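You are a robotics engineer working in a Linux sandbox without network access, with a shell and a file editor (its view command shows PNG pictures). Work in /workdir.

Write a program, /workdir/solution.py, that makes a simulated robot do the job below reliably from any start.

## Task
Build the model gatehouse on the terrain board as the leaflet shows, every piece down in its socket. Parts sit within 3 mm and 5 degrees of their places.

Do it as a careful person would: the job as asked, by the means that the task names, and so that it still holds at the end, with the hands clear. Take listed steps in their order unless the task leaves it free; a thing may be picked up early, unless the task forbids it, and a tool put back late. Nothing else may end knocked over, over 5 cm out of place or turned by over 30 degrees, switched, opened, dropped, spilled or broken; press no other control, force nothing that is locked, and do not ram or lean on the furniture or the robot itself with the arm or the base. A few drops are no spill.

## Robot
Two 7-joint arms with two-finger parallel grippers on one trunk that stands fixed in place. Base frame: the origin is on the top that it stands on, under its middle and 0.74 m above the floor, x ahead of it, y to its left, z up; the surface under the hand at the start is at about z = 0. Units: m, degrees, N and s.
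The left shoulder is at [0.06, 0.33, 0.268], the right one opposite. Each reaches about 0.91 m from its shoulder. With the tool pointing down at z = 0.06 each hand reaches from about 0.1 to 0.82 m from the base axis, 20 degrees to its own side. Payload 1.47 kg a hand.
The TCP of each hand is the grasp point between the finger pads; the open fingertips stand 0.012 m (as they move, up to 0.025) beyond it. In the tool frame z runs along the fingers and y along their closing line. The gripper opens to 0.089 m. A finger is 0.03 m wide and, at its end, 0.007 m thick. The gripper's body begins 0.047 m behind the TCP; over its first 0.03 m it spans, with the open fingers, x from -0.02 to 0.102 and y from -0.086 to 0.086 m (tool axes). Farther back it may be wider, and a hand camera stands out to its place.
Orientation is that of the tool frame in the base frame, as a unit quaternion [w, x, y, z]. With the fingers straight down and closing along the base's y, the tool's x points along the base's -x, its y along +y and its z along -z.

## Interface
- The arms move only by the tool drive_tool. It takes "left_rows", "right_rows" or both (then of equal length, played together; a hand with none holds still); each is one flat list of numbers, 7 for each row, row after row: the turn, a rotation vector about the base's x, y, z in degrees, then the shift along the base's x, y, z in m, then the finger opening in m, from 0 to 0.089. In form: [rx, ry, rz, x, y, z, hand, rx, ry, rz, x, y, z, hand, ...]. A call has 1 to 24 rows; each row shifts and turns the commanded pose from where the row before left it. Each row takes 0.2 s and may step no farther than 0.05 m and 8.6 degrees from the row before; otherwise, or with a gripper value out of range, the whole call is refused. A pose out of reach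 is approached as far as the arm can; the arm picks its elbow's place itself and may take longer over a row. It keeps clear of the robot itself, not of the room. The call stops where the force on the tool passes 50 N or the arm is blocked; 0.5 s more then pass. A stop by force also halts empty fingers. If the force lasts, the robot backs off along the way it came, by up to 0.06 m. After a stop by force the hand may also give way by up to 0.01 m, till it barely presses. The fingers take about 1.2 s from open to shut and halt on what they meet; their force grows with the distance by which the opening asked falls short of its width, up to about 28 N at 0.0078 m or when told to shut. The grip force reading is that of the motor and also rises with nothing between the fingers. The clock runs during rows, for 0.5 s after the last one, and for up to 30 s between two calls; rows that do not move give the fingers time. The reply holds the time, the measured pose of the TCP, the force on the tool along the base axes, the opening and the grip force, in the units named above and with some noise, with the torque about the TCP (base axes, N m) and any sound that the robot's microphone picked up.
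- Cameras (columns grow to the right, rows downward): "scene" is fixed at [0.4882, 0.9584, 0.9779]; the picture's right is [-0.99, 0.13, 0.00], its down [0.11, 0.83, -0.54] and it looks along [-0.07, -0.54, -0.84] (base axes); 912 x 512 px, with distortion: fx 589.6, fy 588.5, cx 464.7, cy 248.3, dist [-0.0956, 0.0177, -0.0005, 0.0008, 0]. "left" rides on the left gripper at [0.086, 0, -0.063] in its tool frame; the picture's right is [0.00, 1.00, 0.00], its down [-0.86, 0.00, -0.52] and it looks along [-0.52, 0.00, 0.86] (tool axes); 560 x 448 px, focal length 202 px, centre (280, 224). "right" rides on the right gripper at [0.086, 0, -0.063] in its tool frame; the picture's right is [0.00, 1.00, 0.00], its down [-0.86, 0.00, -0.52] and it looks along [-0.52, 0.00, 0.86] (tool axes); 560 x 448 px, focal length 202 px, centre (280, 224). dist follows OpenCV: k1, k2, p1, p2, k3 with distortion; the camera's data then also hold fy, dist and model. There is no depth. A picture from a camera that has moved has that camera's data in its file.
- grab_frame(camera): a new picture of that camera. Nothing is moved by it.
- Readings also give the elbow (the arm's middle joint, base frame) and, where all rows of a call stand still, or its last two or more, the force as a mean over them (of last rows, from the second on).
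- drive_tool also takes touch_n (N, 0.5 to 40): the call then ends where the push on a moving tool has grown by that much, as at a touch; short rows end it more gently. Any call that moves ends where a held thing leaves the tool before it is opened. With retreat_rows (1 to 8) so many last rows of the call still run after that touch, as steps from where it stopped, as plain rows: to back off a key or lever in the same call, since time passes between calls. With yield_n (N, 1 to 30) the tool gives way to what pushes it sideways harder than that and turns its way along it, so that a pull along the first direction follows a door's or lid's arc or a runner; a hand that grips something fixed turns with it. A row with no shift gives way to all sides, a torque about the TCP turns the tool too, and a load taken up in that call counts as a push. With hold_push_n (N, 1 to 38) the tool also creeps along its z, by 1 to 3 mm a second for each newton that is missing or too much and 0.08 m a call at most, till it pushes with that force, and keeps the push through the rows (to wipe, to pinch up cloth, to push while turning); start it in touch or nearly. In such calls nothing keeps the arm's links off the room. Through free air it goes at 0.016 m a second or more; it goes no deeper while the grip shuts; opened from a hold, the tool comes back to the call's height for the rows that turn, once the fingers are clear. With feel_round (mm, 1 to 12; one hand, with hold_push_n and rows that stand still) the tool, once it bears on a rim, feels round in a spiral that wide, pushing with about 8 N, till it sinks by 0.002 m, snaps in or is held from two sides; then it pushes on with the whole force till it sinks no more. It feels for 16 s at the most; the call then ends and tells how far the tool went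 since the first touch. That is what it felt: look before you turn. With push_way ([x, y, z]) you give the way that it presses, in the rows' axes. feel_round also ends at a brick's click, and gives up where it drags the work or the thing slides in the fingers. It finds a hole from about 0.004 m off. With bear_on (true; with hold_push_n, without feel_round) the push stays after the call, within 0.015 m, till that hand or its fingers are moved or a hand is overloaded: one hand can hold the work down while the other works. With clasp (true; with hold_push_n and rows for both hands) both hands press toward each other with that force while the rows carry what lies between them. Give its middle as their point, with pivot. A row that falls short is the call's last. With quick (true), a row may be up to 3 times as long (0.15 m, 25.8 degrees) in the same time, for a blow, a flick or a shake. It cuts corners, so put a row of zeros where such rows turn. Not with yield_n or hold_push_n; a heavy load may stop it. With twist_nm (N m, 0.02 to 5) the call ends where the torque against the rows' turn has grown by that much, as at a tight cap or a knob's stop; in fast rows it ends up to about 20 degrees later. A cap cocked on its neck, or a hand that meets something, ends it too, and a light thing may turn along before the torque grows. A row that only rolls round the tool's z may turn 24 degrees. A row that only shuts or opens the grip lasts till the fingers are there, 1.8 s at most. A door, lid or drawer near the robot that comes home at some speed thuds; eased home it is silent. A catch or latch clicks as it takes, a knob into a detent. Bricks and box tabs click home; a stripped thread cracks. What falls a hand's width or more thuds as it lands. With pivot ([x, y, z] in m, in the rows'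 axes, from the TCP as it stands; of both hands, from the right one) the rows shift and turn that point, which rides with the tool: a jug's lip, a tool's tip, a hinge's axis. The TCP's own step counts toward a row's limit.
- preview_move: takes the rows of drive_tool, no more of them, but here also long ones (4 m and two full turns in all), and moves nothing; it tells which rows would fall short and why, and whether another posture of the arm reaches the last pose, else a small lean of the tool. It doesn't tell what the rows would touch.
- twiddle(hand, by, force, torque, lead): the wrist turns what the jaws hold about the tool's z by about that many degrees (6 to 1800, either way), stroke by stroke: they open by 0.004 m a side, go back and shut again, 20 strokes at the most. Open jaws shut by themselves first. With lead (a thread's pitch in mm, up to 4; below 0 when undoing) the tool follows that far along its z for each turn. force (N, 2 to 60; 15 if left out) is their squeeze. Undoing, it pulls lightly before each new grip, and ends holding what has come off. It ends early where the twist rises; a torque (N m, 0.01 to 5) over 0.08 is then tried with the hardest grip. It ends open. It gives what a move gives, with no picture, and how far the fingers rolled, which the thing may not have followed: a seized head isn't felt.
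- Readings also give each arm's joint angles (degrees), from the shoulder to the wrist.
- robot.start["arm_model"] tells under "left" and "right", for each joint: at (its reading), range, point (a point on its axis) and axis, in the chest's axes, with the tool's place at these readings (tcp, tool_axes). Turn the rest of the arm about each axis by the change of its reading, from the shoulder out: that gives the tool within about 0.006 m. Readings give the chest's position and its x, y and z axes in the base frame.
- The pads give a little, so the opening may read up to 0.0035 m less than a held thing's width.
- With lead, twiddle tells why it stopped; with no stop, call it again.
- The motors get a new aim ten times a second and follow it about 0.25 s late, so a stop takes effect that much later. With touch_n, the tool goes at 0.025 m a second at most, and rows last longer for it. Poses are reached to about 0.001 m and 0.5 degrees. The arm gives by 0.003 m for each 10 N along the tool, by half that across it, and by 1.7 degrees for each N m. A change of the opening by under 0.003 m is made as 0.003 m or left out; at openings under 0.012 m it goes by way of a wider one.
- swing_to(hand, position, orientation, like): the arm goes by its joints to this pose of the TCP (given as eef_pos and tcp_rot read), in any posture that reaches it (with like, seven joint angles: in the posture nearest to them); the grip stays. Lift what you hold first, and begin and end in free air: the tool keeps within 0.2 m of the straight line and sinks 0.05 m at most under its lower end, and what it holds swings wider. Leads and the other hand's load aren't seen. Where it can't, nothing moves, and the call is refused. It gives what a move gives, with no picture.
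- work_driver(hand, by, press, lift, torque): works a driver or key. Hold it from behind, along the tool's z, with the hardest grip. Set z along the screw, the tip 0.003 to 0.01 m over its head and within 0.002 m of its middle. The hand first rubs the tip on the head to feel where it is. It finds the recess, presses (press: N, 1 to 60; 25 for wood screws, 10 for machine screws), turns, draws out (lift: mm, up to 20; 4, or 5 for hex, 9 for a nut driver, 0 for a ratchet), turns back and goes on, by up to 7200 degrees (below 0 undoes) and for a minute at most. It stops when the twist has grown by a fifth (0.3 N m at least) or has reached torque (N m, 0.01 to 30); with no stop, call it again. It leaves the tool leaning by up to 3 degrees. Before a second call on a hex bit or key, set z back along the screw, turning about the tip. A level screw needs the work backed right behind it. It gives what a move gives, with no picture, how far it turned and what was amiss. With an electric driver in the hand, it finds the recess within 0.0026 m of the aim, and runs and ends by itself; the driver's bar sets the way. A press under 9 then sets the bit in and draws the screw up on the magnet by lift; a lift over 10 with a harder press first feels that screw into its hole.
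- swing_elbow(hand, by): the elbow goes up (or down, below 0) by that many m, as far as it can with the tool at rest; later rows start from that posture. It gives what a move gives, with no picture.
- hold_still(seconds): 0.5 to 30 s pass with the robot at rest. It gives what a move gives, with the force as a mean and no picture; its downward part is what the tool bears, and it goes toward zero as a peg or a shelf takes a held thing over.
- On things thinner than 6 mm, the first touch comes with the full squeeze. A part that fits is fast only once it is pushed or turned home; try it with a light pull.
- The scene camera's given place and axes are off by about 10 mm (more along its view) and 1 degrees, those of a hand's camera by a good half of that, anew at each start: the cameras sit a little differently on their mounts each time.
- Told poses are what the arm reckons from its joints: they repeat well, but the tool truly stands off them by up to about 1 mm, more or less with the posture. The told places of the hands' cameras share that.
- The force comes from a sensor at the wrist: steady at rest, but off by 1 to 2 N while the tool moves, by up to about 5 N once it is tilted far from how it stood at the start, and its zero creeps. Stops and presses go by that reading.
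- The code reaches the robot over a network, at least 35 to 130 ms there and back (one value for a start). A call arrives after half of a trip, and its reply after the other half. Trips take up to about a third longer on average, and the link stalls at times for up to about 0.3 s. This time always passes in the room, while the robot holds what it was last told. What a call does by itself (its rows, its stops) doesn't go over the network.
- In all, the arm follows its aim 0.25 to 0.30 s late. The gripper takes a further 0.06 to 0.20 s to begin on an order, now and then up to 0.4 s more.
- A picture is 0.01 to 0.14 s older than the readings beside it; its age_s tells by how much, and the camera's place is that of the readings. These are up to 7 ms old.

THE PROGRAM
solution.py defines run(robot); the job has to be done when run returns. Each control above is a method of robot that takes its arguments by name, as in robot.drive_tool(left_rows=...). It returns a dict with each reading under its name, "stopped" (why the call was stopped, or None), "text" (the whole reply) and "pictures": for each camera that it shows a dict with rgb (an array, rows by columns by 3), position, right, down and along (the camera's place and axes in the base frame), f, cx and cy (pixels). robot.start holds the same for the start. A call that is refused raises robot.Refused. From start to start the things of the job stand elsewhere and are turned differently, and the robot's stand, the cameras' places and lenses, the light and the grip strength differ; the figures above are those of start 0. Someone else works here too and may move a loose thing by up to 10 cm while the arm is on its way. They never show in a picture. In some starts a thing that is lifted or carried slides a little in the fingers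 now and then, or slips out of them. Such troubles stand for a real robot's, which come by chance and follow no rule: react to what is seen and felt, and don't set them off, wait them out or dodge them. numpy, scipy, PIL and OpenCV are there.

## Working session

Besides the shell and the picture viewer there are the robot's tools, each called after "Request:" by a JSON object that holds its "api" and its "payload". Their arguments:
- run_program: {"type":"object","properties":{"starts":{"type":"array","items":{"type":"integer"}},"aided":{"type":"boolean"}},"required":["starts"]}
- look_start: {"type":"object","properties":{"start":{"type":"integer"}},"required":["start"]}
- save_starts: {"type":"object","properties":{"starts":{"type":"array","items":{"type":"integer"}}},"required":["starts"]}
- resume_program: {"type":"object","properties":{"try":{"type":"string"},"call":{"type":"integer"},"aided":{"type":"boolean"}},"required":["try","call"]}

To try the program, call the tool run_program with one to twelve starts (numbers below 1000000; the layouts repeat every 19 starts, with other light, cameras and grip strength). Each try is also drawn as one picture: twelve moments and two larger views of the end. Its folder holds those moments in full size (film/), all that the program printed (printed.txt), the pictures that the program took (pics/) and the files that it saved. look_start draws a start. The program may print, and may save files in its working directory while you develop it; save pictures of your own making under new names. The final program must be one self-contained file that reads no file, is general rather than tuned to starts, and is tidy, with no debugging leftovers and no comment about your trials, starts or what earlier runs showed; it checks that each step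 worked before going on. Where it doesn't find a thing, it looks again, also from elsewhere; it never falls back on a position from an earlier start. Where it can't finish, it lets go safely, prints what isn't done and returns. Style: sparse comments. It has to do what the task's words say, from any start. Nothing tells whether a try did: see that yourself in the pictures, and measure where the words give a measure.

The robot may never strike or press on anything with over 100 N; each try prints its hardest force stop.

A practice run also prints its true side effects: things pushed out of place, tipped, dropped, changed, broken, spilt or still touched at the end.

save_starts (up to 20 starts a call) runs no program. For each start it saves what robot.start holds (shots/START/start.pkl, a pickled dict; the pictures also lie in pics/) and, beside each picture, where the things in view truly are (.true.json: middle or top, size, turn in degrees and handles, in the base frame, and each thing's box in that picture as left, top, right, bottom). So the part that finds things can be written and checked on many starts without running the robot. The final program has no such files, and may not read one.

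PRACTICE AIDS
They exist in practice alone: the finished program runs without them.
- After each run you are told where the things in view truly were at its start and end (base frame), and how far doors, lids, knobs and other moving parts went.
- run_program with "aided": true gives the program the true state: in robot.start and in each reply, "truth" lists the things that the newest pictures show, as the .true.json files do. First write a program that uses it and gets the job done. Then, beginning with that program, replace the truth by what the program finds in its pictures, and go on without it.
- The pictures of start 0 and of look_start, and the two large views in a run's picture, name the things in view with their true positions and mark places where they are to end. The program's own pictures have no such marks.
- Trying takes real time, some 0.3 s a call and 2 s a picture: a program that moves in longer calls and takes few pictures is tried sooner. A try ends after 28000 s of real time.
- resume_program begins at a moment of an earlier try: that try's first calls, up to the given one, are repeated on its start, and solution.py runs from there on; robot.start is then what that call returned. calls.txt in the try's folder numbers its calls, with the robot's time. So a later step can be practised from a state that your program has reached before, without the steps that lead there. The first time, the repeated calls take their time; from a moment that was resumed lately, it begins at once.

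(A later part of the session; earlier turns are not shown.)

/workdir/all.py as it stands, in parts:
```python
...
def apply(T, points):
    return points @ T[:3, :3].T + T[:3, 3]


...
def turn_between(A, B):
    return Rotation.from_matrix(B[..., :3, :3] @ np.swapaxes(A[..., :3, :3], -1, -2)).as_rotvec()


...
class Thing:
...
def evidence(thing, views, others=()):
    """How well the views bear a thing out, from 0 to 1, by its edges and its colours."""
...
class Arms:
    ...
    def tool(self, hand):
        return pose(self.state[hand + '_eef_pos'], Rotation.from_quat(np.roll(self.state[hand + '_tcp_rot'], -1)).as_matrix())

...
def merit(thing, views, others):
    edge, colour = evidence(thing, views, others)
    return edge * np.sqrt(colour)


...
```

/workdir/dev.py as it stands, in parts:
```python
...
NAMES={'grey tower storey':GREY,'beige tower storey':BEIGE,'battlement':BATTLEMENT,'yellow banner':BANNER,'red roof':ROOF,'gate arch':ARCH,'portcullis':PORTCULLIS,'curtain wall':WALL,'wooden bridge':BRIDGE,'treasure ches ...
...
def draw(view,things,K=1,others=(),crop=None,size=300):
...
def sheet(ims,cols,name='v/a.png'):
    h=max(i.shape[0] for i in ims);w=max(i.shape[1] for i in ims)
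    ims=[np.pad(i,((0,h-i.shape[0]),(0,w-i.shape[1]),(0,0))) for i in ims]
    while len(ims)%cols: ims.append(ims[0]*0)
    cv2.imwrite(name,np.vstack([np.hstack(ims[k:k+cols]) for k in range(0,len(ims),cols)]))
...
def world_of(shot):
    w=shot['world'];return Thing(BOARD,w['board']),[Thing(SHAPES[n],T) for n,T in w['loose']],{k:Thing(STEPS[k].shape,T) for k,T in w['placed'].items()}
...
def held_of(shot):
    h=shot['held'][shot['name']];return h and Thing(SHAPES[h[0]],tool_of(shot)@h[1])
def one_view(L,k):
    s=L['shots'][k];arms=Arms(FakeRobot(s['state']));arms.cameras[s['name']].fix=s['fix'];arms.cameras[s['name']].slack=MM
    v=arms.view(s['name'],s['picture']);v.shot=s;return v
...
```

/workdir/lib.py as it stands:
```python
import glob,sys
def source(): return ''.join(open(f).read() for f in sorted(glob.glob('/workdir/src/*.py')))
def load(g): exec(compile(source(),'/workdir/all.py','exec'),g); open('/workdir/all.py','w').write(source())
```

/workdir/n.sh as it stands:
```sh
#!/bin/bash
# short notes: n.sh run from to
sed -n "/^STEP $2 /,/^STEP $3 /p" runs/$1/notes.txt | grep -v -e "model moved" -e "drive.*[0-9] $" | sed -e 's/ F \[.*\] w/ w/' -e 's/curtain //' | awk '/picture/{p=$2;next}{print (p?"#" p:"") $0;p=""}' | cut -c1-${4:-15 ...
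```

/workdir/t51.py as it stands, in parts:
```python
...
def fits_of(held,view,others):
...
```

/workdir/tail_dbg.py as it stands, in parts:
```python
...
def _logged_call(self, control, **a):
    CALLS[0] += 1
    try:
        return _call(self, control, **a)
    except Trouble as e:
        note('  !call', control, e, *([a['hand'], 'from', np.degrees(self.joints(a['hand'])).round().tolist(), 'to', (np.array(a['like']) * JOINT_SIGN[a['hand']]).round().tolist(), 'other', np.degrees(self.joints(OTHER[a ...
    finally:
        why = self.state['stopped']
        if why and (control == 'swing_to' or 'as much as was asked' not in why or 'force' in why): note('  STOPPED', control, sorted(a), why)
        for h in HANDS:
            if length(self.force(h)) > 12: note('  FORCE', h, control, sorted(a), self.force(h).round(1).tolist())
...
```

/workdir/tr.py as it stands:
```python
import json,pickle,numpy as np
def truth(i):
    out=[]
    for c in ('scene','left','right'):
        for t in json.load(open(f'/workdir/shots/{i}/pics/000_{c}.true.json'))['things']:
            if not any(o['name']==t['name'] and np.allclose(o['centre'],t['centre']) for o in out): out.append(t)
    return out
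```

```bash
cd /workdir && ./n.sh 035_start51 13 99 170 | head -120
```

```text
STEP 13 bridge t=778 right cost 3.1 at [0.25, -0.25, 0.01] grasp [-0.0, -2.3, 37.0] z [0.0, 0.26, -0.97] final True
#110  sees bridge True [-0.8, 0.8, 0.0] -0.1 0.88
#111  sees bridge False [0.0, 0.0, 0.0] 0.0 0.01
! take Trouble the bridge is not where it was
#115  study bridge [0.163, -0.272, 0.008] -> 0.95 [0.163, -0.272, 0.008] cpu 126
  FOUND bridge [0.163, -0.272, 0.008] up [0.0, 0.0, 1.0]
#117  seated 0 False views 2 merit 0.55
  seated 2 True views 2 merit 0.69
  seated 3 True views 2 merit 0.73
  seated 9 True views 2 merit 0.82
  seated 11 True views 2 merit 0.70
  seated 12 True views 2 merit 0.67
#118  seated 0 True views 3 merit 0.56
  seated 1 True views 2 merit 0.77
  seated 4 True views 2 merit 0.59
  seated 8 True views 2 merit 0.72
  seated 10 True views 2 merit 0.76
#119  seated 5 True views 2 merit 0.70
  seated 7 True views 2 merit 0.80
#120  seated 6 True views 2 merit 0.63
  done inspect
STEP 13 bridge t=846 right cost 5.1 at [0.16, -0.27, 0.01] grasp [0.0, 16.0, 33.8] z [0.0, 0.0, -1.0] final True
#121  sees bridge True [-0.1, -0.3, -0.0] 0.0 0.84
#122  sees bridge True [-0.0, 0.5, 0.0] -0.2 0.81
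! take Trouble the fingers did not close on the bridge as they should
#126  study bridge [0.159, -0.281, 0.009] -> 0.92 [0.159, -0.281, 0.008] cpu 143
  FOUND bridge [0.159, -0.281, 0.008] up [0.0, 0.0, 1.0]
#128  seated 1 True views 2 merit 0.79
  seated 2 True views 2 merit 0.70
  seated 3 True views 2 merit 0.68
  seated 9 True views 2 merit 0.79
  seated 11 True views 2 merit 0.73
  seated 12 True views 2 merit 0.69
#129  seated 0 True views 2 merit 0.61
  seated 8 True views 2 merit 0.70
  seated 10 True views 2 merit 0.71
#130  seated 5 True views 2 merit 0.62
  seated 7 True views 2 merit 0.78
#131  seated 4 True views 2 merit 0.67
  seated 6 True views 2 merit 0.66
  done inspect
STEP 13 bridge t=927 right cost 6.3 at [0.16, -0.28, 0.01] grasp [0.0, 32.1, 34.5] z [-0.0, -0.5, -0.87] final True
#132  sees bridge True [-0.0, 0.0, 0.0] 0.0 0.84
#133  sees bridge True [-0.0, -0.2, 0.0] 0.2 0.84
#134  held kept [-0.0, -0.4, -0.1] [0.0, -0.1, 0.1] ev [0.7, 0.48] true-fit [3.1, -0.6, 3.7] zspan 13.0
#135  held kept [0.1, 0.1, 0.1] [0.0, -0.0, 0.0] ev [0.6, 0.6] true-fit [2.0, -0.5, 3.0] zspan 10.0
  STOPPED drive_tool ['right_rows', 'touch_n'] stopped in row 4 (right hand): the force on the tool changed by as much as was asked; the commanded pose now lies on the ro
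  drive [0.2, -0.4, -11.6] miss [-0.3, -0.0, 10.1] [0.1, 0.0, 0.3] w 40.0 TOUCH
#136  held kept [-0.0, -0.0, -0.0] [-0.1, 0.1, -0.1] ev [0.61, 0.74] true-fit [1.9, -0.2, 2.9] zspan 8.0
  RIM lower 5.2
#137  held kept [0.3, -0.2, 0.5] [0.0, 0.0, 0.0] ev [0.54, 0.75] true-fit [8.3, -0.2, -6.1] zspan 8.0
#138  held SLID [-6.3, -0.1, -3.0] [-0.0, 23.8, -0.0] ev [0.61, 0.88] true-fit [-5.6, -0.7, -6.8] zspan 8.0
! place Trouble the bridge sits badly in the fingers
  !call swing_to the robot refused a move (it found no way there; nothing moved) right from [94.0, -57.0, -16.0, 159.0, 58.0, -5.0, -56.0] to [111.0, -67.0, -32.0, 159.0,
  !call swing_to the robot refused a move (it found no way there; nothing moved) right from [94.0, -57.0, -16.0, 159.0, 58.0, -5.0, -56.0] to [103.0, -62.0, -24.0, 159.0,
#139  held kept [-0.0, -0.2, -0.0] [0.0, -0.0, 0.0] ev [0.55, 0.82] true-fit [-5.8, -0.6, -6.5] zspan 8.0
! set_down Trouble the bridge sits badly in the fingers
! put_aside Trouble the bridge sits badly in the fingers
#140  held kept [0.2, -0.1, 0.3] [-0.0, -0.0, -0.0] ev [0.56, 0.75] true-fit [-6.3, -0.6, -6.5] zspan 8.0
! set_down Trouble the bridge sits badly in the fingers
! put_aside Trouble the bridge sits badly in the fingers
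#141  held kept [-0.1, -0.2, -0.3] [-0.0, -0.0, -0.0] ev [0.58, 0.86] true-fit [-5.4, 0.2, -6.4] zspan 8.0
! set_down Trouble the bridge sits badly in the fingers
! put_aside Trouble the bridge sits badly in the fingers
#142  held kept [0.2, 0.0, 0.3] [0.0, -0.0, -0.0] ev [0.54, 0.75] true-fit [-5.7, 0.1, -7.7] zspan 8.0
! set_down Trouble the bridge sits badly in the fingers
! put_aside Trouble the bridge sits badly in the fingers
#143  held kept [-0.2, -0.1, -0.3] [-0.0, -0.0, 0.0] ev [0.56, 0.93] true-fit [-6.2, -0.6, -6.1] zspan 9.0
! set_down Trouble the bridge sits badly in the fingers
! put_aside Trouble the bridge sits badly in the fingers
#144  held kept [-0.1, 0.1, -0.1] [-0.0, -0.0, 0.0] ev [0.6, 0.84] true-fit [-5.5, 0.1, -6.5] zspan 9.0
! set_down Trouble the bridge sits badly in the fingers
! put_aside Trouble the bridge sits badly in the fingers
#145  held kept [-0.2, -0.0, -0.4] [0.0, -0.0, 0.1] ev [0.6, 0.83] true-fit [-5.9, -0.0, -6.7] zspan 8.0
! set_down Trouble the bridge sits badly in the fingers
! put_aside Trouble the bridge sits badly in the fingers
#146  held kept [0.0, 0.1, 0.0] [0.0, -0.0, 0.0] ev [0.61, 0.92] true-fit [-5.2, -0.7, -6.5] zspan 8.0
! set_down Trouble the bridge sits badly in the fingers
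! put_aside Trouble the bridge sits badly in the fingers
#147  held kept [0.2, -0.0, 0.3] [0.0, -0.0, 0.0] ev [0.6, 0.91] true-fit [-5.7, -0.2, -7.3] zspan 9.0
! set_down Trouble the bridge sits badly in the fingers
! put_aside Trouble the bridge sits badly in the fingers
#148  held SLID [-2.4, -0.1, -4.1] [-0.0, -0.0, -0.0] ev [0.56, 0.76] true-fit [-3.6, 0.2, -2.8] zspan 8.0
! set_down Trouble the bridge sits badly in the fingers
! put_aside Trouble the bridge sits badly in the fingers
#149  held SLID [6.5, 0.2, 6.4] [0.1, -17.3, 0.1] ev [0.64, 0.87] true-fit [3.2, -1.1, -4.3] zspan 9.0
#150  held kept [-0.1, -0.2, -0.0] [0.0, 0.2, -0.0] ev [0.57, 0.86] true-fit [2.6, -0.5, -4.5] zspan 1.0
  STOPPED drive_tool ['right_rows', 'touch_n'] stopped in row 16 (right hand): the force on the tool changed by as much as was asked; the commanded pose now lies on the r
  drive [-0.1, -0.2, -32.7] miss [0.2, 0.5, 6.4] [0.2, 0.0, 0.0] w 40.0 TOUCH
#151  sees bridge True [4.0, -3.5, 0.0] -0.6 0.85
  done set_down
  done put_aside
#153  seated 0 True views 2 merit 0.57
  seated 2 True views 2 merit 0.67
  seated 3 True views 2 merit 0.70
  seated 9 True views 2 merit 0.81
  seated 11 True views 2 merit 0.69
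  seated 12 True views 2 merit 0.71
#154  seated 1 True views 2 merit 0.75
  seated 4 True views 2 merit 0.57
  seated 8 True views 2 merit 0.71
  seated 10 True views 2 merit 0.76
#155  seated 5 True views 2 merit 0.67
  seated 7 True views 2 merit 0.79
#156  seated 6 True views 2 merit 0.66
  done inspect
STEP 13 bridge t=1121 right cost 2.5 at [0.47, -0.29, 0.01] grasp [0.0, 16.0, 33.8] z [0.0, 0.0, -1.0] final True
#157  sees bridge True [-0.7, 0.3, 0.0] 0.0 0.81
#158  sees bridge True [0.3, -0.1, 0.0] 0.1 0.84
#159  held kept [-0.0, -0.1, 0.9] [0.0, 0.3, -0.0] ev [0.85, 0.56] true-fit [0.0, -0.1, -1.1] zspan 1.0
#160  held kept [-0.0, -0.1, 0.7] [0.0, 0.3, 0.0] ev [0.81, 0.51] true-fit [0.3, 0.3, -1.1] zspan -0.0
  STOPPED drive_tool ['right_rows', 'touch_n'] stopped in row 9 (right hand): the force on the tool changed by as much as was asked; the commanded pose now lies on the ro
  drive [0.1, 0.2, -11.1] miss [-0.2, -0.0, 2.3] [-0.0, -0.1, 0.2] w 40.0 TOUCH
#161  held kept [0.0, -0.2, 1.0] [-0.0, 0.1, 0.1] ev [0.74, 0.49] true-fit [0.2, 0.2, -1.1] zspan 0.0
#162  seated 13 True views 1 merit 0.76
#164  seated 0 True views 2 merit 0.57
  seated 2 True views 2 merit 0.70
  seated 3 True views 2 merit 0.78
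  seated 9 True views 2 merit 0.82
  seated 11 True views 2 merit 0.68
```

```bash
cd /workdir && ./n.sh 035_start50 3 4 170 | head -130; grep -h -e STOPPED -e FORCE runs/035_*/notes.txt | cut -c1-200
```

```text
STEP 3 gate arch t=331 left cost 1.3 at [0.3, 0.35, 0.03] grasp [2.5, 0.0, 65.8] z [-0.26, 0.0, -0.97] final True
#49  sees gate arch True [0.2, -1.2, 0.0] 0.2 0.77
#50  sees gate arch True [-0.0, -0.1, 0.0] -0.1 0.78
  !call swing_to the gate arch slipped out of the fingers left from [-36.0, -8.0, -18.0, 137.0, -18.0, 40.0, 48.0] to [-38.0, -8.0, -16.0, 138.0, -17.0, 39.0, 48.0] other
  STOPPED swing_to ['hand', 'like', 'orientation', 'position'] stopped (left hand): the held thing left the tool; the commanded pose is now the measured one
! place Dropped the gate arch slipped out of the fingers
#54  study gate arch [0.269, -0.058, 0.033] -> 0.88 [0.269, -0.058, 0.033] cpu 81
  FOUND gate arch [0.269, -0.058, 0.033] up [0.0, 1.0, 0.0]
#56  seated 0 True views 2 merit 0.64
  seated 1 True views 2 merit 0.79
  seated 2 True views 2 merit 0.74
  done inspect
STEP 3 gate arch t=395 left cost 3.9 at [0.27, -0.06, 0.03] grasp [0.0, 15.5, 45.0] z [-0.0, -0.71, -0.71] final True
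#57  sees gate arch True [0.1, 0.1, 0.0] -0.1 0.85
#58  sees gate arch True [-0.9, 0.1, 0.0] 0.3 0.76
#59  held SLID [5.7, 0.4, 5.8] [0.3, 8.8, -0.2] ev [0.74, 0.86] true-fit [-6.2, -0.2, -1.0] zspan 1.0
#60  held kept [-0.1, 0.0, 0.1] [0.0, -0.0, -0.0] ev [0.75, 0.86] true-fit [-6.5, -0.1, -1.0] zspan 3.0
  STOPPED drive_tool ['left_rows', 'touch_n'] stopped in row 5 (left hand): the force on the tool changed by as much as was asked; the commanded pose now lies on the row'
  drive [0.1, 0.1, -13.9] miss [0.2, -0.6, 12.2] [-0.2, 0.1, 0.1] w 78.0 TOUCH
#61  held kept [-0.2, 0.0, 0.3] [0.0, -0.1, -0.1] ev [0.75, 0.84] true-fit [-6.2, 0.4, -2.0] zspan 2.0
  RIM lower 2.8
#62  held kept [0.0, -0.4, 0.1] [-0.0, -0.3, -0.0] ev [0.77, 0.86] true-fit [-4.3, 0.3, -3.0] zspan 3.0
  STOPPED drive_tool ['left_rows', 'touch_n'] stopped in row 6 (left hand): the force on the tool changed by as much as was asked; the commanded pose now lies on the row'
  drive [-0.1, -0.5, -14.4] miss [0.2, -0.1, 9.9] [0.3, 0.1, 0.0] w 78.0 TOUCH
#63  held kept [0.0, -0.5, -0.1] [0.0, 0.1, -0.1] ev [0.77, 0.86] true-fit [-4.3, 0.9, -3.2] zspan 3.0
  FEEL [2.0, -1.4, 6.2] None
#64  held kept [0.1, -0.7, -0.6] [0.2, 0.7, -0.2] ev [0.69, 0.86] true-fit [-4.0, 1.3, -2.6] zspan 2.0
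  RIM lower 0.3
#65  held kept [0.3, -0.4, -0.7] [0.2, 0.6, -0.2] ev [0.7, 0.86] true-fit [-4.5, 1.1, -3.1] zspan 2.0
#66  held SLID [1.8, 0.1, -2.6] [0.1, 0.5, -0.1] ev [0.75, 0.86] true-fit [-5.8, -0.2, -1.3] zspan 2.0
#67  held kept [-0.1, 0.0, -0.1] [0.1, 0.2, -0.1] ev [0.74, 0.87] true-fit [-6.2, -0.1, -0.5] zspan 3.0
  STOPPED drive_tool ['left_rows', 'touch_n'] stopped in row 4 (left hand): the force on the tool changed by as much as was asked; the commanded pose now lies on the row'
  drive [-0.3, 0.1, -13.9] miss [0.6, -0.5, 12.1] [-0.1, -0.1, -0.0] w 78.0 TOUCH
#68  held kept [0.2, 0.1, -0.5] [0.1, 0.3, -0.2] ev [0.78, 0.87] true-fit [-6.8, 0.4, -0.1] zspan 2.0
  RIM lower 3.6
#69  held kept [0.6, -0.7, -0.8] [0.0, 0.1, -0.0] ev [0.69, 0.87] true-fit [-4.0, 0.7, -2.8] zspan 3.0
  STOPPED drive_tool ['left_rows', 'touch_n'] stopped in row 6 (left hand): the force on the tool changed by as much as was asked; the commanded pose now lies on the row'
  drive [-1.1, -1.1, -14.0] miss [-0.2, -0.3, 9.8] [-0.1, 0.1, -0.1] w 78.0 TOUCH
#70  held SLID [2.1, 0.2, -2.8] [0.1, -0.3, -0.1] ev [0.75, 0.86] true-fit [-5.0, -0.6, -0.9] zspan 2.0
  RIM lower 3.0
#71  held SLID [2.0, 0.2, -2.8] [0.0, 0.0, -0.0] ev [0.75, 0.87] true-fit [-5.4, -0.4, -0.3] zspan 3.0
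#72  held kept [0.3, 0.3, -0.1] [0.0, -0.5, -0.1] ev [0.76, 0.86] true-fit [-5.8, -0.9, -0.0] zspan 2.0
  STOPPED drive_tool ['left_rows', 'touch_n'] stopped in row 5 (left hand): the force on the tool changed by as much as was asked; the commanded pose now lies on the row'
  drive [1.4, -0.4, -14.8] miss [0.3, -0.5, 12.3] [-0.3, 0.2, 0.1] w 78.0 TOUCH
#73  held kept [0.0, -0.0, -0.1] [0.0, 0.1, 0.0] ev [0.75, 0.86] true-fit [-5.5, -0.0, -0.1] zspan 2.0
  RIM lower 3.2
#74  held kept [0.6, -0.3, -0.7] [-0.1, -0.1, 0.2] ev [0.7, 0.85] true-fit [-4.5, 0.5, -2.5] zspan 3.0
  STOPPED drive_tool ['left_rows', 'touch_n'] stopped in row 6 (left hand): the force on the tool changed by as much as was asked; the commanded pose now lies on the row'
  drive [-0.8, -2.5, -15.3] miss [-0.1, 0.2, 10.3] [0.2, -0.2, -0.1] w 78.0 TOUCH
#75  held SLID [1.6, -0.2, -2.1] [-0.0, -0.3, 0.0] ev [0.75, 0.86] true-fit [-5.2, 0.1, -1.3] zspan 2.0
  RIM lower 2.7
#76  held kept [0.7, -0.3, -0.7] [-0.1, -0.4, 0.1] ev [0.69, 0.85] true-fit [-4.2, 0.2, -2.2] zspan 3.0
  STOPPED drive_tool ['left_rows', 'touch_n'] stopped in row 7 (left hand): the force on the tool changed by as much as was asked; the commanded pose now lies on the row'
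  drive [0.5, 1.5, -14.8] miss [0.3, -1.0, 9.7] [-0.1, 0.1, 0.3] w 78.0 TOUCH
#77  held SLID [2.0, 0.0, -2.3] [0.0, -0.8, 0.0] ev [0.75, 0.85] true-fit [-4.4, -0.0, -0.7] zspan 2.0
  RIM lower 2.9
#78  held kept [0.7, -0.3, -0.9] [-0.1, 0.0, 0.1] ev [0.68, 0.84] true-fit [-3.6, 0.4, -2.5] zspan 2.0
  STOPPED drive_tool ['left_rows', 'touch_n'] stopped in row 7 (left hand): the force on the tool changed by as much as was asked; the commanded pose now lies on the row'
  drive [-1.7, -1.3, -15.3] miss [-0.2, 0.4, 10.0] [-0.1, -0.3, -0.3] w 78.0 TOUCH
#79  held kept [0.6, -0.6, -0.8] [-0.1, 0.2, 0.1] ev [0.71, 0.86] true-fit [-3.7, 0.6, -2.7] zspan 2.0
  FEEL [1.5, 1.5, 6.9] None
#80  held SLID [2.1, 0.0, -2.8] [-0.1, 0.4, 0.1] ev [0.74, 0.84] true-fit [-4.6, -0.7, -0.6] zspan 2.0
  RIM lower 2.6
#81  held kept [0.7, -0.4, -1.0] [0.0, 0.2, -0.0] ev [0.73, 0.86] true-fit [-4.7, 0.2, -1.2] zspan 2.0
#82  held kept [0.9, -0.2, -1.1] [-0.0, -0.0, -0.0] ev [0.74, 0.83] true-fit [-3.8, 0.2, -0.5] zspan 2.0
#83  held kept [0.7, -0.3, -1.0] [0.1, 0.2, -0.1] ev [0.72, 0.84] true-fit [-3.7, -0.2, -1.6] zspan 2.0
  STOPPED drive_tool ['left_rows', 'touch_n'] stopped in row 7 (left hand): the force on the tool changed by as much as was asked; the commanded pose now lies on the row'
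  drive [2.5, -0.1, -13.8] miss [-0.2, -0.4, 10.6] [-0.0, -0.1, -0.2] w 78.0 TOUCH
#84  held kept [0.6, -0.2, -0.7] [-0.0, -0.1, 0.0] ev [0.71, 0.85] true-fit [-4.3, 0.2, -1.4] zspan 1.0
  RIM lower 1.3
! place Trouble the gate arch does not go into its socket
#85  held SLID [1.0, -0.4, -0.1] [0.0, -4.7, -0.0] ev [0.69, 0.79] true-fit [-2.3, -0.5, -1.0] zspan 1.0
#86  held kept [-0.3, -0.5, 0.2] [-0.1, 0.1, 0.0] ev [0.74, 0.73] true-fit [-1.7, 0.7, -1.4] zspan 1.0
  STOPPED drive_tool ['left_rows', 'touch_n'] stopped in row 15 (left hand): the force on the tool changed by as much as was asked; the commanded pose now lies on the row
  drive [0.2, 0.7, -32.5] miss [0.1, 0.1, 8.5] [-0.0, 0.1, -0.1] w 78.0 TOUCH
#87  sees gate arch True [2.8, 0.1, 0.0] -0.7 0.73
  done set_down
  done put_aside
#89  seated 0 True views 2 merit 0.65
  seated 1 True views 2 merit 0.79
  seated 2 True views 2 merit 0.79
  done inspect
STEP 3 gate arch t=568 right cost 1.6 at [0.1, -0.13, 0.03] grasp [2.5, -0.0, 65.8] z [-0.26, 0.0, -0.97] final True
#90  sees gate arch True [0.2, 0.1, 0.0] 0.0 0.74
#91  sees gate arch True [0.2, -0.2, 0.0] 0.7 0.73
#92  held kept [-0.1, -0.1, -0.3] [-0.1, -0.0, -0.1] ev [0.78, 0.88] true-fit [-0.6, -0.1, 0.1] zspan -0.0
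#93  held kept [-0.0, -0.4, 0.1] [-0.1, 0.1, -0.2] ev [0.79, 0.84] true-fit [-0.4, 0.7, -0.5] zspan 0.0
  STOPPED drive_tool ['right_rows', 'touch_n'] stopped in row 11 (right hand): the force on the tool changed by as much as was asked; the commanded pose now lies on the r
  drive [0.2, -0.2, -14.2] miss [0.1, 0.5, 2.1] [0.1, -0.1, 0.2] w 22.1 TOUCH
#94  held kept [-0.1, -0.3, -0.1] [-0.1, 0.3, -0.2] ev [0.72, 0.8] true-fit [0.1, 0.2, -0.6] zspan 0.0
#95  seated 3 True views 1 merit 0.72
STEP 4 portcullis t=612 left cost 4.7 at [0.14, 0.13, 0.04] grasp [0.0, -12.0, 89.8] z [0.0, 0.0, -1.0] final True
  STOPPED drive_tool ['right_rows', 'touch_n'] stopped in row 11 (right hand): the force on the tool changed by as much as was asked; the commanded pose now lies on the row's line, as far along as the
  STOPPED drive_tool ['right_rows', 'touch_n'] stopped in row 11 (right hand): the force on the tool changed by as much as was asked; the commanded pose now lies on the row's line, as far along as the
  STOPPED drive_tool ['right_rows', 'touch_n'] stopped in row 11 (right hand): the force on the tool changed by as much as was asked; the commanded pose now lies on the row's line, as far along as the
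  STOPPED drive_tool ['left_rows', 'touch_n'] stopped in row 7 (left hand): the force on the tool changed by as much as was asked; the commanded pose now lies on the row's line, as far along as the to
  STOPPED drive_tool ['left_rows', 'touch_n'] stopped in row 23 (left hand): the force on the tool changed by as much as was asked; the commanded pose now lies on the row's line, as far along as the t
  STOPPED drive_tool ['left_rows', 'touch_n'] stopped in row 8 (left hand): the force on the tool changed by as much as was asked; the commanded pose now lies on the row's line, as far along as the to
  STOPPED drive_tool ['left_rows', 'touch_n'] stopped in row 11 (left hand): the force on the tool changed by as much as was asked; the commanded pose now lies on the row's line, as far along as the t
  STOPPED drive_tool ['left_rows', 'touch_n'] stopped in row 11 (left hand): the force on the tool changed by as much as was asked; the commanded pose now lies on the row's line, as far along as the t
  STOPPED drive_tool ['left_rows', 'touch_n'] stopped in row 10 (left hand): the force on the tool changed by as much as was asked; the commanded pose now lies on the row's line, as far along as the t
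  STOPPED drive_tool ['left_rows', 'touch_n'] stopped in row 10 (left hand): the force on the tool changed by as much as was asked; the commanded pose now lies on the row's line, as far along as the t
  STOPPED drive_tool ['right_rows', 'touch_n'] stopped in row 11 (right hand): the force on the tool changed by as much as was asked; the commanded pose now lies on the row's line, as far along as the
  STOPPED drive_tool ['right_rows', 'touch_n'] stopped in row 9 (right hand): the force on the tool changed by as much as was asked; the commanded pose now lies on the row's line, as far along as the 
  STOPPED drive_tool ['right_rows', 'touch_n'] stopped in row 11 (right hand): the force on the tool changed by as much as was asked; the commanded pose now lies on the row's line, as far along as the
  STOPPED drive_tool ['right_rows', 'touch_n'] stopped in row 11 (right hand): the force on the tool changed by as much as was asked; the commanded pose now lies on the row's line, as far along as the
  STOPPED drive_tool ['left_rows', 'touch_n'] stopped in row 11 (left hand): the force on the tool changed by as much as was asked; the commanded pose now lies on the row's line, as far along as the t
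  STOPPED drive_tool ['left_rows', 'touch_n'] stopped in row 8 (left hand): the force on the tool changed by as much as was asked; the commanded pose now lies on the row's line, as far along as the to
  STOPPED drive_tool ['left_rows', 'touch_n'] stopped in row 23 (left hand): the force on the tool changed by as much as was asked; the commanded pose now lies on the row's line, as far along as the t
  STOPPED drive_tool ['left_rows', 'touch_n'] stopped in row 10 (left hand): the force on the tool changed by as much as was asked; the commanded pose now lies on the row's line, as far along as the t
  STOPPED drive_tool ['left_rows', 'touch_n'] stopped in row 11 (left hand): the force on the tool changed by as much as was asked; the commanded pose now lies on the row's line, as far along as the t
  STOPPED drive_tool ['left_rows'] stopped in row 7 (left hand): the held thing left the tool; the commanded pose is now the measured one
  STOPPED drive_tool ['left_rows', 'touch_n'] stopped in row 11 (left hand): the force on the tool changed by as much as was asked; the commanded pose now lies on the row's line, as far along as the t
  STOPPED drive_tool ['left_rows', 'touch_n'] stopped in row 11 (left hand): the force on the tool changed by as much as was asked; the commanded pose now lies on the row's line, as far along as the t
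  STOPPED drive_tool ['left_rows', 'touch_n'] stopped in row 11 (left hand): the force on the tool changed by as much as was asked; the commanded pose now lies on the row's line, as far along as the t
  STOPPED drive_tool ['left_rows', 'touch_n'] stopped in row 11 (left hand): the force on the tool changed by as much as was asked; the commanded pose now lies on the row's line, as far along as the t
  STOPPED drive_tool ['left_rows', 'touch_n'] stopped in row 13 (left hand): the force on the tool changed by as much as was asked; the commanded pose now lies on the row's line, as far along as the t
  STOPPED drive_tool ['right_rows', 'touch_n'] stopped in row 10 (right hand): the force on the tool changed by as much as was asked; the commanded pose now lies on the row's line, as far along as the
  STOPPED drive_tool ['right_rows', 'touch_n'] stopped in row 7 (right hand): the force on the tool changed by as much as was asked; the commanded pose now lies on the row's line, as far along as the 
  FORCE right drive_tool ['feel_round', 'hold_push_n', 'push_way', 'right_rows'] [-5.4, -7.1, 8.8]
  STOPPED drive_tool ['right_rows', 'touch_n'] stopped in row 10 (right hand): the force on the tool changed by as much as was asked; the commanded pose now lies on the row's line, as far along as the
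  STOPPED drive_tool ['left_rows', 'touch_n'] stopped in row 11 (left hand): the force on the tool changed by as much as was asked; the commanded pose now lies on the row's line, as far along as the t
  STOPPED drive_tool ['left_rows', 'touch_n'] stopped in row 11 (left hand): the force on the tool changed by as much as was asked; the commanded pose now lies on the row's line, as far along as the t
  STOPPED drive_tool ['left_rows', 'touch_n'] stopped in row 11 (left hand): the force on the tool changed by as much as was asked; the commanded pose now lies on the row's line, as far along as the t
  STOPPED drive_tool ['left_rows', 'touch_n'] stopped in row 23 (left hand): the force on the tool changed by as much as was asked; the commanded pose now lies on the row's line, as far along as the t
  STOPPED drive_tool ['right_rows', 'touch_n'] stopped in row 11 (right hand): the force on the tool changed by as much as was asked; the commanded pose now lies on the row's line, as far along as the
  STOPPED drive_tool ['left_rows', 'touch_n'] stopped in row 11 (left hand): the force on the tool changed by as much as was asked; the commanded pose now lies on the row's line, as far along as the t
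  STOPPED drive_tool ['left_rows', 'touch_n'] stopped in row 11 (left hand): the force on the tool changed by as much as was asked; the commanded pose now lies on the row's line, as far along as the t
  STOPPED drive_tool ['left_rows', 'touch_n'] stopped in row 10 (left hand): the force on the tool changed by as much as was asked; the commanded pose now lies on the row's line, as far along as the t
  STOPPED drive_tool ['left_rows', 'touch_n'] stopped in row 11 (left hand): the force on the tool changed by as much as was asked; the commanded pose now lies on the row's line, as far along as the t
  STOPPED drive_tool ['left_rows', 'touch_n'] stopped in row 11 (left hand): the force on the tool changed by as much as was asked; the commanded pose now lies on the row's line, as far along as the t
  STOPPED drive_tool ['left_rows', 'touch_n'] stopped in row 13 (left hand): the force on the tool changed by as much as was asked; the commanded pose now lies on the row's line, as far along as the t
  STOPPED drive_tool ['left_rows', 'touch_n'] stopped in row 11 (left hand): the force on the tool changed by as much as was asked; the commanded pose now lies on the row's line, as far along as the t
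  STOPPED drive_tool ['left_rows', 'touch_n'] stopped in row 9 (left hand): the force on the tool changed by as much as was asked; the commanded pose now lies on the row's line, as far along as the to
  STOPPED drive_tool ['right_rows', 'touch_n'] stopped in row 7 (right hand): the force on the tool changed by as much as was asked; the commanded pose now lies on the row's line, as far along as the 
  STOPPED drive_tool ['feel_round', 'hold_push_n', 'push_way', 'right_rows'] stopped in row 1 (right hand): it sank and bears again, or is held from two sides; the commanded pose is now the measured o
  STOPPED drive_tool ['right_rows', 'touch_n'] stopped in row 11 (right hand): the force on the tool changed by as much as was asked; the commanded pose now lies on the row's line, as far along as the
  STOPPED drive_tool ['left_rows', 'touch_n'] stopped in row 11 (left hand): the force on the tool changed by as much as was asked; the commanded pose now lies on the row's line, as far along as the t
  STOPPED swing_to ['hand', 'like', 'orientation', 'position'] stopped (left hand): the held thing left the tool; the commanded pose is now the measured one
  STOPPED drive_tool ['left_rows', 'touch_n'] stopped in row 5 (left hand): the force on the tool changed by as much as was asked; the commanded pose now lies on the row's line, as far along as the to
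  STOPPED drive_tool ['left_rows', 'touch_n'] stopped in row 6 (left hand): the force on the tool changed by as much as was asked; the commanded pose now lies on the row's line, as far along as the to
  STOPPED drive_tool ['left_rows', 'touch_n'] stopped in row 4 (left hand): the force on the tool changed by as much as was asked; the commanded pose now lies on the row's line, as far along as the to
  STOPPED drive_tool ['left_rows', 'touch_n'] stopped in row 6 (left hand): the force on the tool changed by as much as was asked; the commanded pose now lies on the row's line, as far along as the to
  STOPPED drive_tool ['left_rows', 'touch_n'] stopped in row 5 (left hand): the force on the tool changed by as much as was asked; the commanded pose now lies on the row's line, as far along as the to
  STOPPED drive_tool ['left_rows', 'touch_n'] stopped in row 6 (left hand): the force on the tool changed by as much as was asked; the commanded pose now lies on the row's line, as far along as the to
  STOPPED drive_tool ['left_rows', 'touch_n'] stopped in row 7 (left hand): the force on the tool changed by as much as was asked; the commanded pose now lies on the row's line, as far along as the to
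  STOPPED drive_tool ['left_rows', 'touch_n'] stopped in row 7 (left hand): the force on the tool changed by as much as was asked; the commanded pose now lies on the row's line, as far along as the to
  STOPPED drive_tool ['left_rows', 'touch_n'] stopped in row 7 (left hand): the force on the tool changed by as much as was asked; the commanded pose now lies on the row's line, as far along as the to
  STOPPED drive_tool ['left_rows', 'touch_n'] stopped in row 15 (left hand): the force on the tool changed by as much as was asked; the commanded pose now lies on the row's line, as far along as the t
  STOPPED drive_tool ['right_rows', 'touch_n'] stopped in row 11 (right hand): the force on the tool changed by as much as was asked; the commanded pose now lies on the row's line, as far along as the
  STOPPED drive_tool ['left_rows', 'touch_n'] stopped in row 22 (left hand): the force on the tool changed by as much as was asked; the commanded pose now lies on the row's line, as far along as the t
  STOPPED drive_tool ['left_rows', 'touch_n'] stopped in row 10 (left hand): the force on the tool changed by as much as was asked; the commanded pose now lies on the row's line, as far along as the t
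  STOPPED swing_to ['hand', 'like', 'orientation', 'position'] stopped (left hand): the held thing left the tool; the commanded pose is now the measured one
  STOPPED drive_tool ['left_rows', 'touch_n'] stopped in row 10 (left hand): the force on the tool changed by as much as was asked; the commanded pose now lies on the row's line, as far along as the t
  STOPPED drive_tool ['right_rows', 'touch_n'] stopped in row 11 (right hand): the force on the tool changed by as much as was asked; the commanded pose now lies on the row's line, as far along as the
  STOPPED drive_tool ['right_rows', 'touch_n'] stopped in row 11 (right hand): the force on the tool changed by as much as was asked; the commanded pose now lies on the row's line, as far along as the
  STOPPED drive_tool ['right_rows', 'touch_n'] stopped in row 11 (right hand): the force on the tool changed by as much as was asked; the commanded pose now lies on the row's line, as far along as the
  STOPPED drive_tool ['left_rows', 'touch_n'] stopped in row 11 (left hand): the force on the tool changed by as much as was asked; the commanded pose now lies on the row's line, as far along as the t
  STOPPED drive_tool ['left_rows', 'touch_n'] stopped in row 12 (left hand): the force on the tool changed by as much as was asked; the commanded pose now lies on the row's line, as far along as the t
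  STOPPED drive_tool ['right_rows', 'touch_n'] stopped in row 10 (right hand): the force on the tool changed by as much as was asked; the commanded pose now lies on the row's line, as far along as the
  STOPPED drive_tool ['right_rows', 'touch_n'] stopped in row 5 (right hand): the force on the tool changed by as much as was asked; the commanded pose now lies on the row's line, as far along as the 
  STOPPED drive_tool ['feel_round', 'hold_push_n', 'push_way', 'right_rows'] stopped in row 1 (right hand): it sank and bears again, or is held from two sides; the commanded pose is now the measured o
  STOPPED drive_tool ['right_rows', 'touch_n'] stopped in row 11 (right hand): the force on the tool changed by as much as was asked; the commanded pose now lies on the row's line, as far along as the
  STOPPED drive_tool ['right_rows', 'touch_n'] stopped in row 11 (right hand): the force on the tool changed by as much as was asked; the commanded pose now lies on the row's line, as far along as the
  STOPPED drive_tool ['right_rows', 'touch_n'] stopped in row 11 (right hand): the force on the tool changed by as much as was asked; the commanded pose now lies on the row's line, as far along as the
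  STOPPED drive_tool ['right_rows', 'touch_n'] stopped in row 11 (right hand): the force on the tool changed by as much as was asked; the commanded pose now lies on the row's line, as far along as the
  STOPPED drive_tool ['left_rows', 'touch_n'] stopped in row 23 (left hand): the force on the tool changed by as much as was asked; the commanded pose now lies on the row's line, as far along as the t
  STOPPED drive_tool ['right_rows', 'touch_n'] stopped in row 10 (right hand): the force on the tool changed by as much as was asked; the commanded pose now lies on the row's line, as far along as the
  STOPPED drive_tool ['left_rows', 'touch_n'] stopped in row 8 (left hand): the force on the tool changed by as much as was asked; the commanded pose now lies on the row's line, as far along as the to
  FORCE left drive_tool ['feel_round', 'hold_push_n', 'left_rows', 'push_way'] [-1.4, 8.2, 9.9]
  FORCE left hold_still ['seconds'] [-1.3, 8.2, 9.6]
  STOPPED drive_tool ['left_rows', 'touch_n'] stopped in row 11 (left hand): the force on the tool changed by as much as was asked; the commanded pose now lies on the row's line, as far along as the t
  STOPPED drive_tool ['left_rows', 'touch_n'] stopped in row 11 (left hand): the force on the tool changed by as much as was asked; the commanded pose now lies on the row's line, as far along as the t
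  STOPPED drive_tool ['left_rows', 'touch_n'] stopped in row 11 (left hand): the force on the tool changed by as much as was asked; the commanded pose now lies on the row's line, as far along as the t
  STOPPED drive_tool ['left_rows', 'touch_n'] stopped in row 11 (left hand): the force on the tool changed by as much as was asked; the commanded pose now lies on the row's line, as far along as the t
  STOPPED drive_tool ['right_rows', 'touch_n'] stopped in row 11 (right hand): the force on the tool changed by as much as was asked; the commanded pose now lies on the row's line, as far along as the
  STOPPED drive_tool ['right_rows', 'touch_n'] stopped in row 4 (right hand): the force on the tool changed by as much as was asked; the commanded pose now lies on the row's line, as far along as the 
  STOPPED drive_tool ['right_rows', 'touch_n'] stopped in row 16 (right hand): the force on the tool changed by as much as was asked; the commanded pose now lies on the row's line, as far along as the
  STOPPED drive_tool ['right_rows', 'touch_n'] stopped in row 9 (right hand): the force on the tool changed by as much as was asked; the commanded pose now lies on the row's line, as far along as the 
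  STOPPED drive_tool ['right_rows', 'touch_n'] stopped in row 7 (right hand): the force on the tool changed by as much as was asked; the commanded pose now lies on the row's line, as far along as the 
  STOPPED drive_tool ['left_rows', 'touch_n'] stopped in row 11 (left hand): the force on the tool changed by as much as was asked; the commanded pose now lies on the row's line, as far along as the t
  STOPPED drive_tool ['left_rows', 'touch_n'] stopped in row 11 (left hand): the force on the tool changed by as much as was asked; the commanded pose now lies on the row's line, as far along as the t
  STOPPED drive_tool ['left_rows', 'touch_n'] stopped in row 11 (left hand): the force on the tool changed by as much as was asked; the commanded pose now lies on the row's line, as far along as the t
  STOPPED drive_tool ['left_rows', 'touch_n'] stopped in row 5 (left hand): the force on the tool changed by as much as was asked; the commanded pose now lies on the row's line, as far along as the to
  STOPPED drive_tool ['left_rows', 'touch_n'] stopped in row 23 (left hand): the force on the tool changed by as much as was asked; the commanded pose now lies on the row's line, as far along as the t
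  STOPPED drive_tool ['left_rows', 'touch_n'] stopped in row 7 (left hand): the force on the tool changed by as much as was asked; the commanded pose now lies on the row's line, as far along as the to
  STOPPED drive_tool ['feel_round', 'hold_push_n', 'left_rows', 'push_way'] stopped in row 1 (left hand): it sank and bears again, or is held from two sides; the commanded pose is now the measured one
  STOPPED drive_tool ['left_rows', 'touch_n'] stopped in row 10 (left hand): the force on the tool changed by as much as was asked; the commanded pose now lies on the row's line, as far along as the t
  STOPPED drive_tool ['left_rows', 'touch_n'] stopped in row 11 (left hand): the force on the tool changed by as much as was asked; the commanded pose now lies on the row's line, as far along as the t
  STOPPED drive_tool ['left_rows', 'touch_n'] stopped in row 10 (left hand): the force on the tool changed by as much as was asked; the commanded pose now lies on the row's line, as far along as the t
  STOPPED drive_tool ['left_rows', 'touch_n'] stopped in row 11 (left hand): the force on the tool changed by as much as was asked; the commanded pose now lies on the row's line, as far along as the t
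  STOPPED drive_tool ['left_rows', 'touch_n'] stopped in row 11 (left hand): the force on the tool changed by as much as was asked; the commanded pose now lies on the row's line, as far along as the t
  STOPPED drive_tool ['left_rows', 'touch_n'] stopped in row 13 (left hand): the force on the tool changed by as much as was asked; the commanded pose now lies on the row's line, as far along as the t
  STOPPED drive_tool ['left_rows', 'touch_n'] stopped in row 8 (left hand): the force on the tool changed by as much as was asked; the commanded pose now lies on the row's line, as far along as the to
  STOPPED drive_tool ['left_rows', 'touch_n'] stopped in row 11 (left hand): the force on the tool changed by as much as was asked; the commanded pose now lies on the row's line, as far along as the t
  STOPPED drive_tool ['left_rows', 'touch_n'] stopped in row 8 (left hand): the force on the tool changed by as much as was asked; the commanded pose now lies on the row's line, as far along as the to
```

```bash
cd /workdir && export OMP_NUM_THREADS=1 && sed -i "s/ or 'force' in why): note/): note/" tail_dbg.py && sed -i 's/-e "model moved"/-e "model moved" -e "STOPPED.*as much as"/' n.sh && cat > t56.py <<'E'
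from dev import *
from t51 import fits_of
import sys
ims=[];np.set_printoptions(precision=2,suppress=True,linewidth=200)
for run,ks in (('035_start51',(134,135,138)),('035_start50',(59,60,67))):
    L=pickle.load(open(f'runs/{run}/log.pkl','rb'))
    for k in ks:
        s=L['shots'][k];h=held_of(s);v=one_view(L,k);B,loose,placed=world_of(s);others=[B,*loose,*placed.values()]
        fits=fits_of(h,v,others);tr=[t for t in s['truth'] if NAMES.get(t['name']) is h.shape][0]
        print(run,k,'truth',tr['centre'],tr['foot_top_z'])
        for f in fits:
            z=apply(f.T,f.shape.corners)[:,2]
            print('   ',np.round(evidence(f,[v],others),2),round(merit(f,[v],others),2),((np.array(tr['centre'])-f.middle)*1000).round(1),np.array([z.min(),z.max()]).round(3)*1000,np.degrees(turn_between(h.T,f.T)@v.tool[:3,:3]).round(1))
        f=Thing(h.shape,s['held_fit'])
        ims.append(draw(v,[f],others=others,crop=f,size=440))
sheet(ims,3)
E
python3 t56.py
```

```text
035_start51 134 truth [0.253, -0.051, 0.12] [0.105, 0.135]
    [0.7  0.48] 0.48 [-0.8 -0.6 -4.8] [116. 133.] [ 0.  -0.1  0.1]
    [0.55 0.7 ] 0.46 [-0.8 -1.1  6.1] [105. 122.] [0.  0.1 0.1]
    [0.53 0.88] 0.5 [ 7.6 -1.3  3. ] [ 98. 136.] [ 0.  21.3 -0. ]
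    [0.55 0.88] 0.52 [ 5.9 -1.   3.6] [ 97. 136.] [ 0.  21.3 -0. ]
035_start51 135 truth [0.253, -0.05, 0.032] [0.018, 0.045]
    [0.6 0.6] 0.46 [-0.2 -0.5 -3.6] [27. 44.] [ 0. -0.  0.]
    [0.53 0.77] 0.46 [-0.3 -0.3  2.8] [20. 38.] [ 0.  -0.2 -0. ]
    [0.61 0.91] 0.58 [ 8.  -0.3  4.2] [ 9. 47.] [ 0.  20.8 -0. ]
    [0.69 0.87] 0.64 [ 3.  -0.5  7.8] [ 4. 45.] [ 0.  23.5 -0. ]
035_start51 138 truth [0.243, -0.051, 0.037] [0.025, 0.05]
    [0.48 0.76] 0.42 [-10.6  -0.9  -0.5] [29. 46.] [-0.  -0.1 -0.1]
    [0.53 0.79] 0.47 [-10.6  -1.2   8. ] [20. 38.] [-0.  -0.1 -0. ]
    [0.61 0.88] 0.57 [ 1.4 -0.7  8.7] [ 8. 49.] [-0.  23.8 -0. ]
    [0.61 0.88] 0.57 [ 1.4 -0.7  8.7] [ 8. 49.] [-0.  23.8 -0. ]
035_start50 59 truth [0.309, -0.051, 0.148] [0.113, 0.183]
    [0.4  0.78] 0.35 [ 4.4 -0.  -0.6] [114. 183.] [ 0.   0.1 -0. ]
    [0.45 0.78] 0.4 [ 4.4 -0.7  0.8] [113. 182.] [ 0.1  0.4 -0.1]
    [0.67 0.84] 0.61 [ 4.9 -0.4  0.2] [113. 184.] [ 0.2 -8.7 -0.2]
    [0.74 0.86] 0.68 [-5.1  0.2 -3.7] [117. 187.] [ 0.3  8.8 -0.2]
035_start50 60 truth [0.299, -0.049, 0.058] [0.022, 0.094]
    [0.75 0.86] 0.69 [-5.9  0.1 -3. ] [26. 96.] [ 0. -0. -0.]
    [0.74 0.85] 0.68 [-5.9 -0.3 -1.1] [25. 94.] [-0.1  0.   0. ]
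    [0.74 0.85] 0.68 [-5.9 -0.3 -1.1] [25. 94.] [-0.1  0.   0. ]
    [0.73 0.89] 0.69 [-6.9  0.1 -1.5] [25. 94.] [-0.   1.7 -0. ]
035_start50 67 truth [0.3, -0.049, 0.058] [0.022, 0.094]
    [0.74 0.87] 0.69 [-5.4  0.1 -3.2] [27. 96.] [ 0.1  0.2 -0.1]
    [0.73 0.87] 0.68 [-5.4  0.1 -3.2] [27. 96.] [ 0.1  0.3 -0.1]
    [0.59 0.87] 0.55 [-5.4 -0.   2.8] [21. 90.] [ 0.1  1.6 -0.1]
    [0.82 0.84] 0.75 [ 0.2  0.4 -3.5] [26. 97.] [ 0.1 -9.1 -0.1]
```

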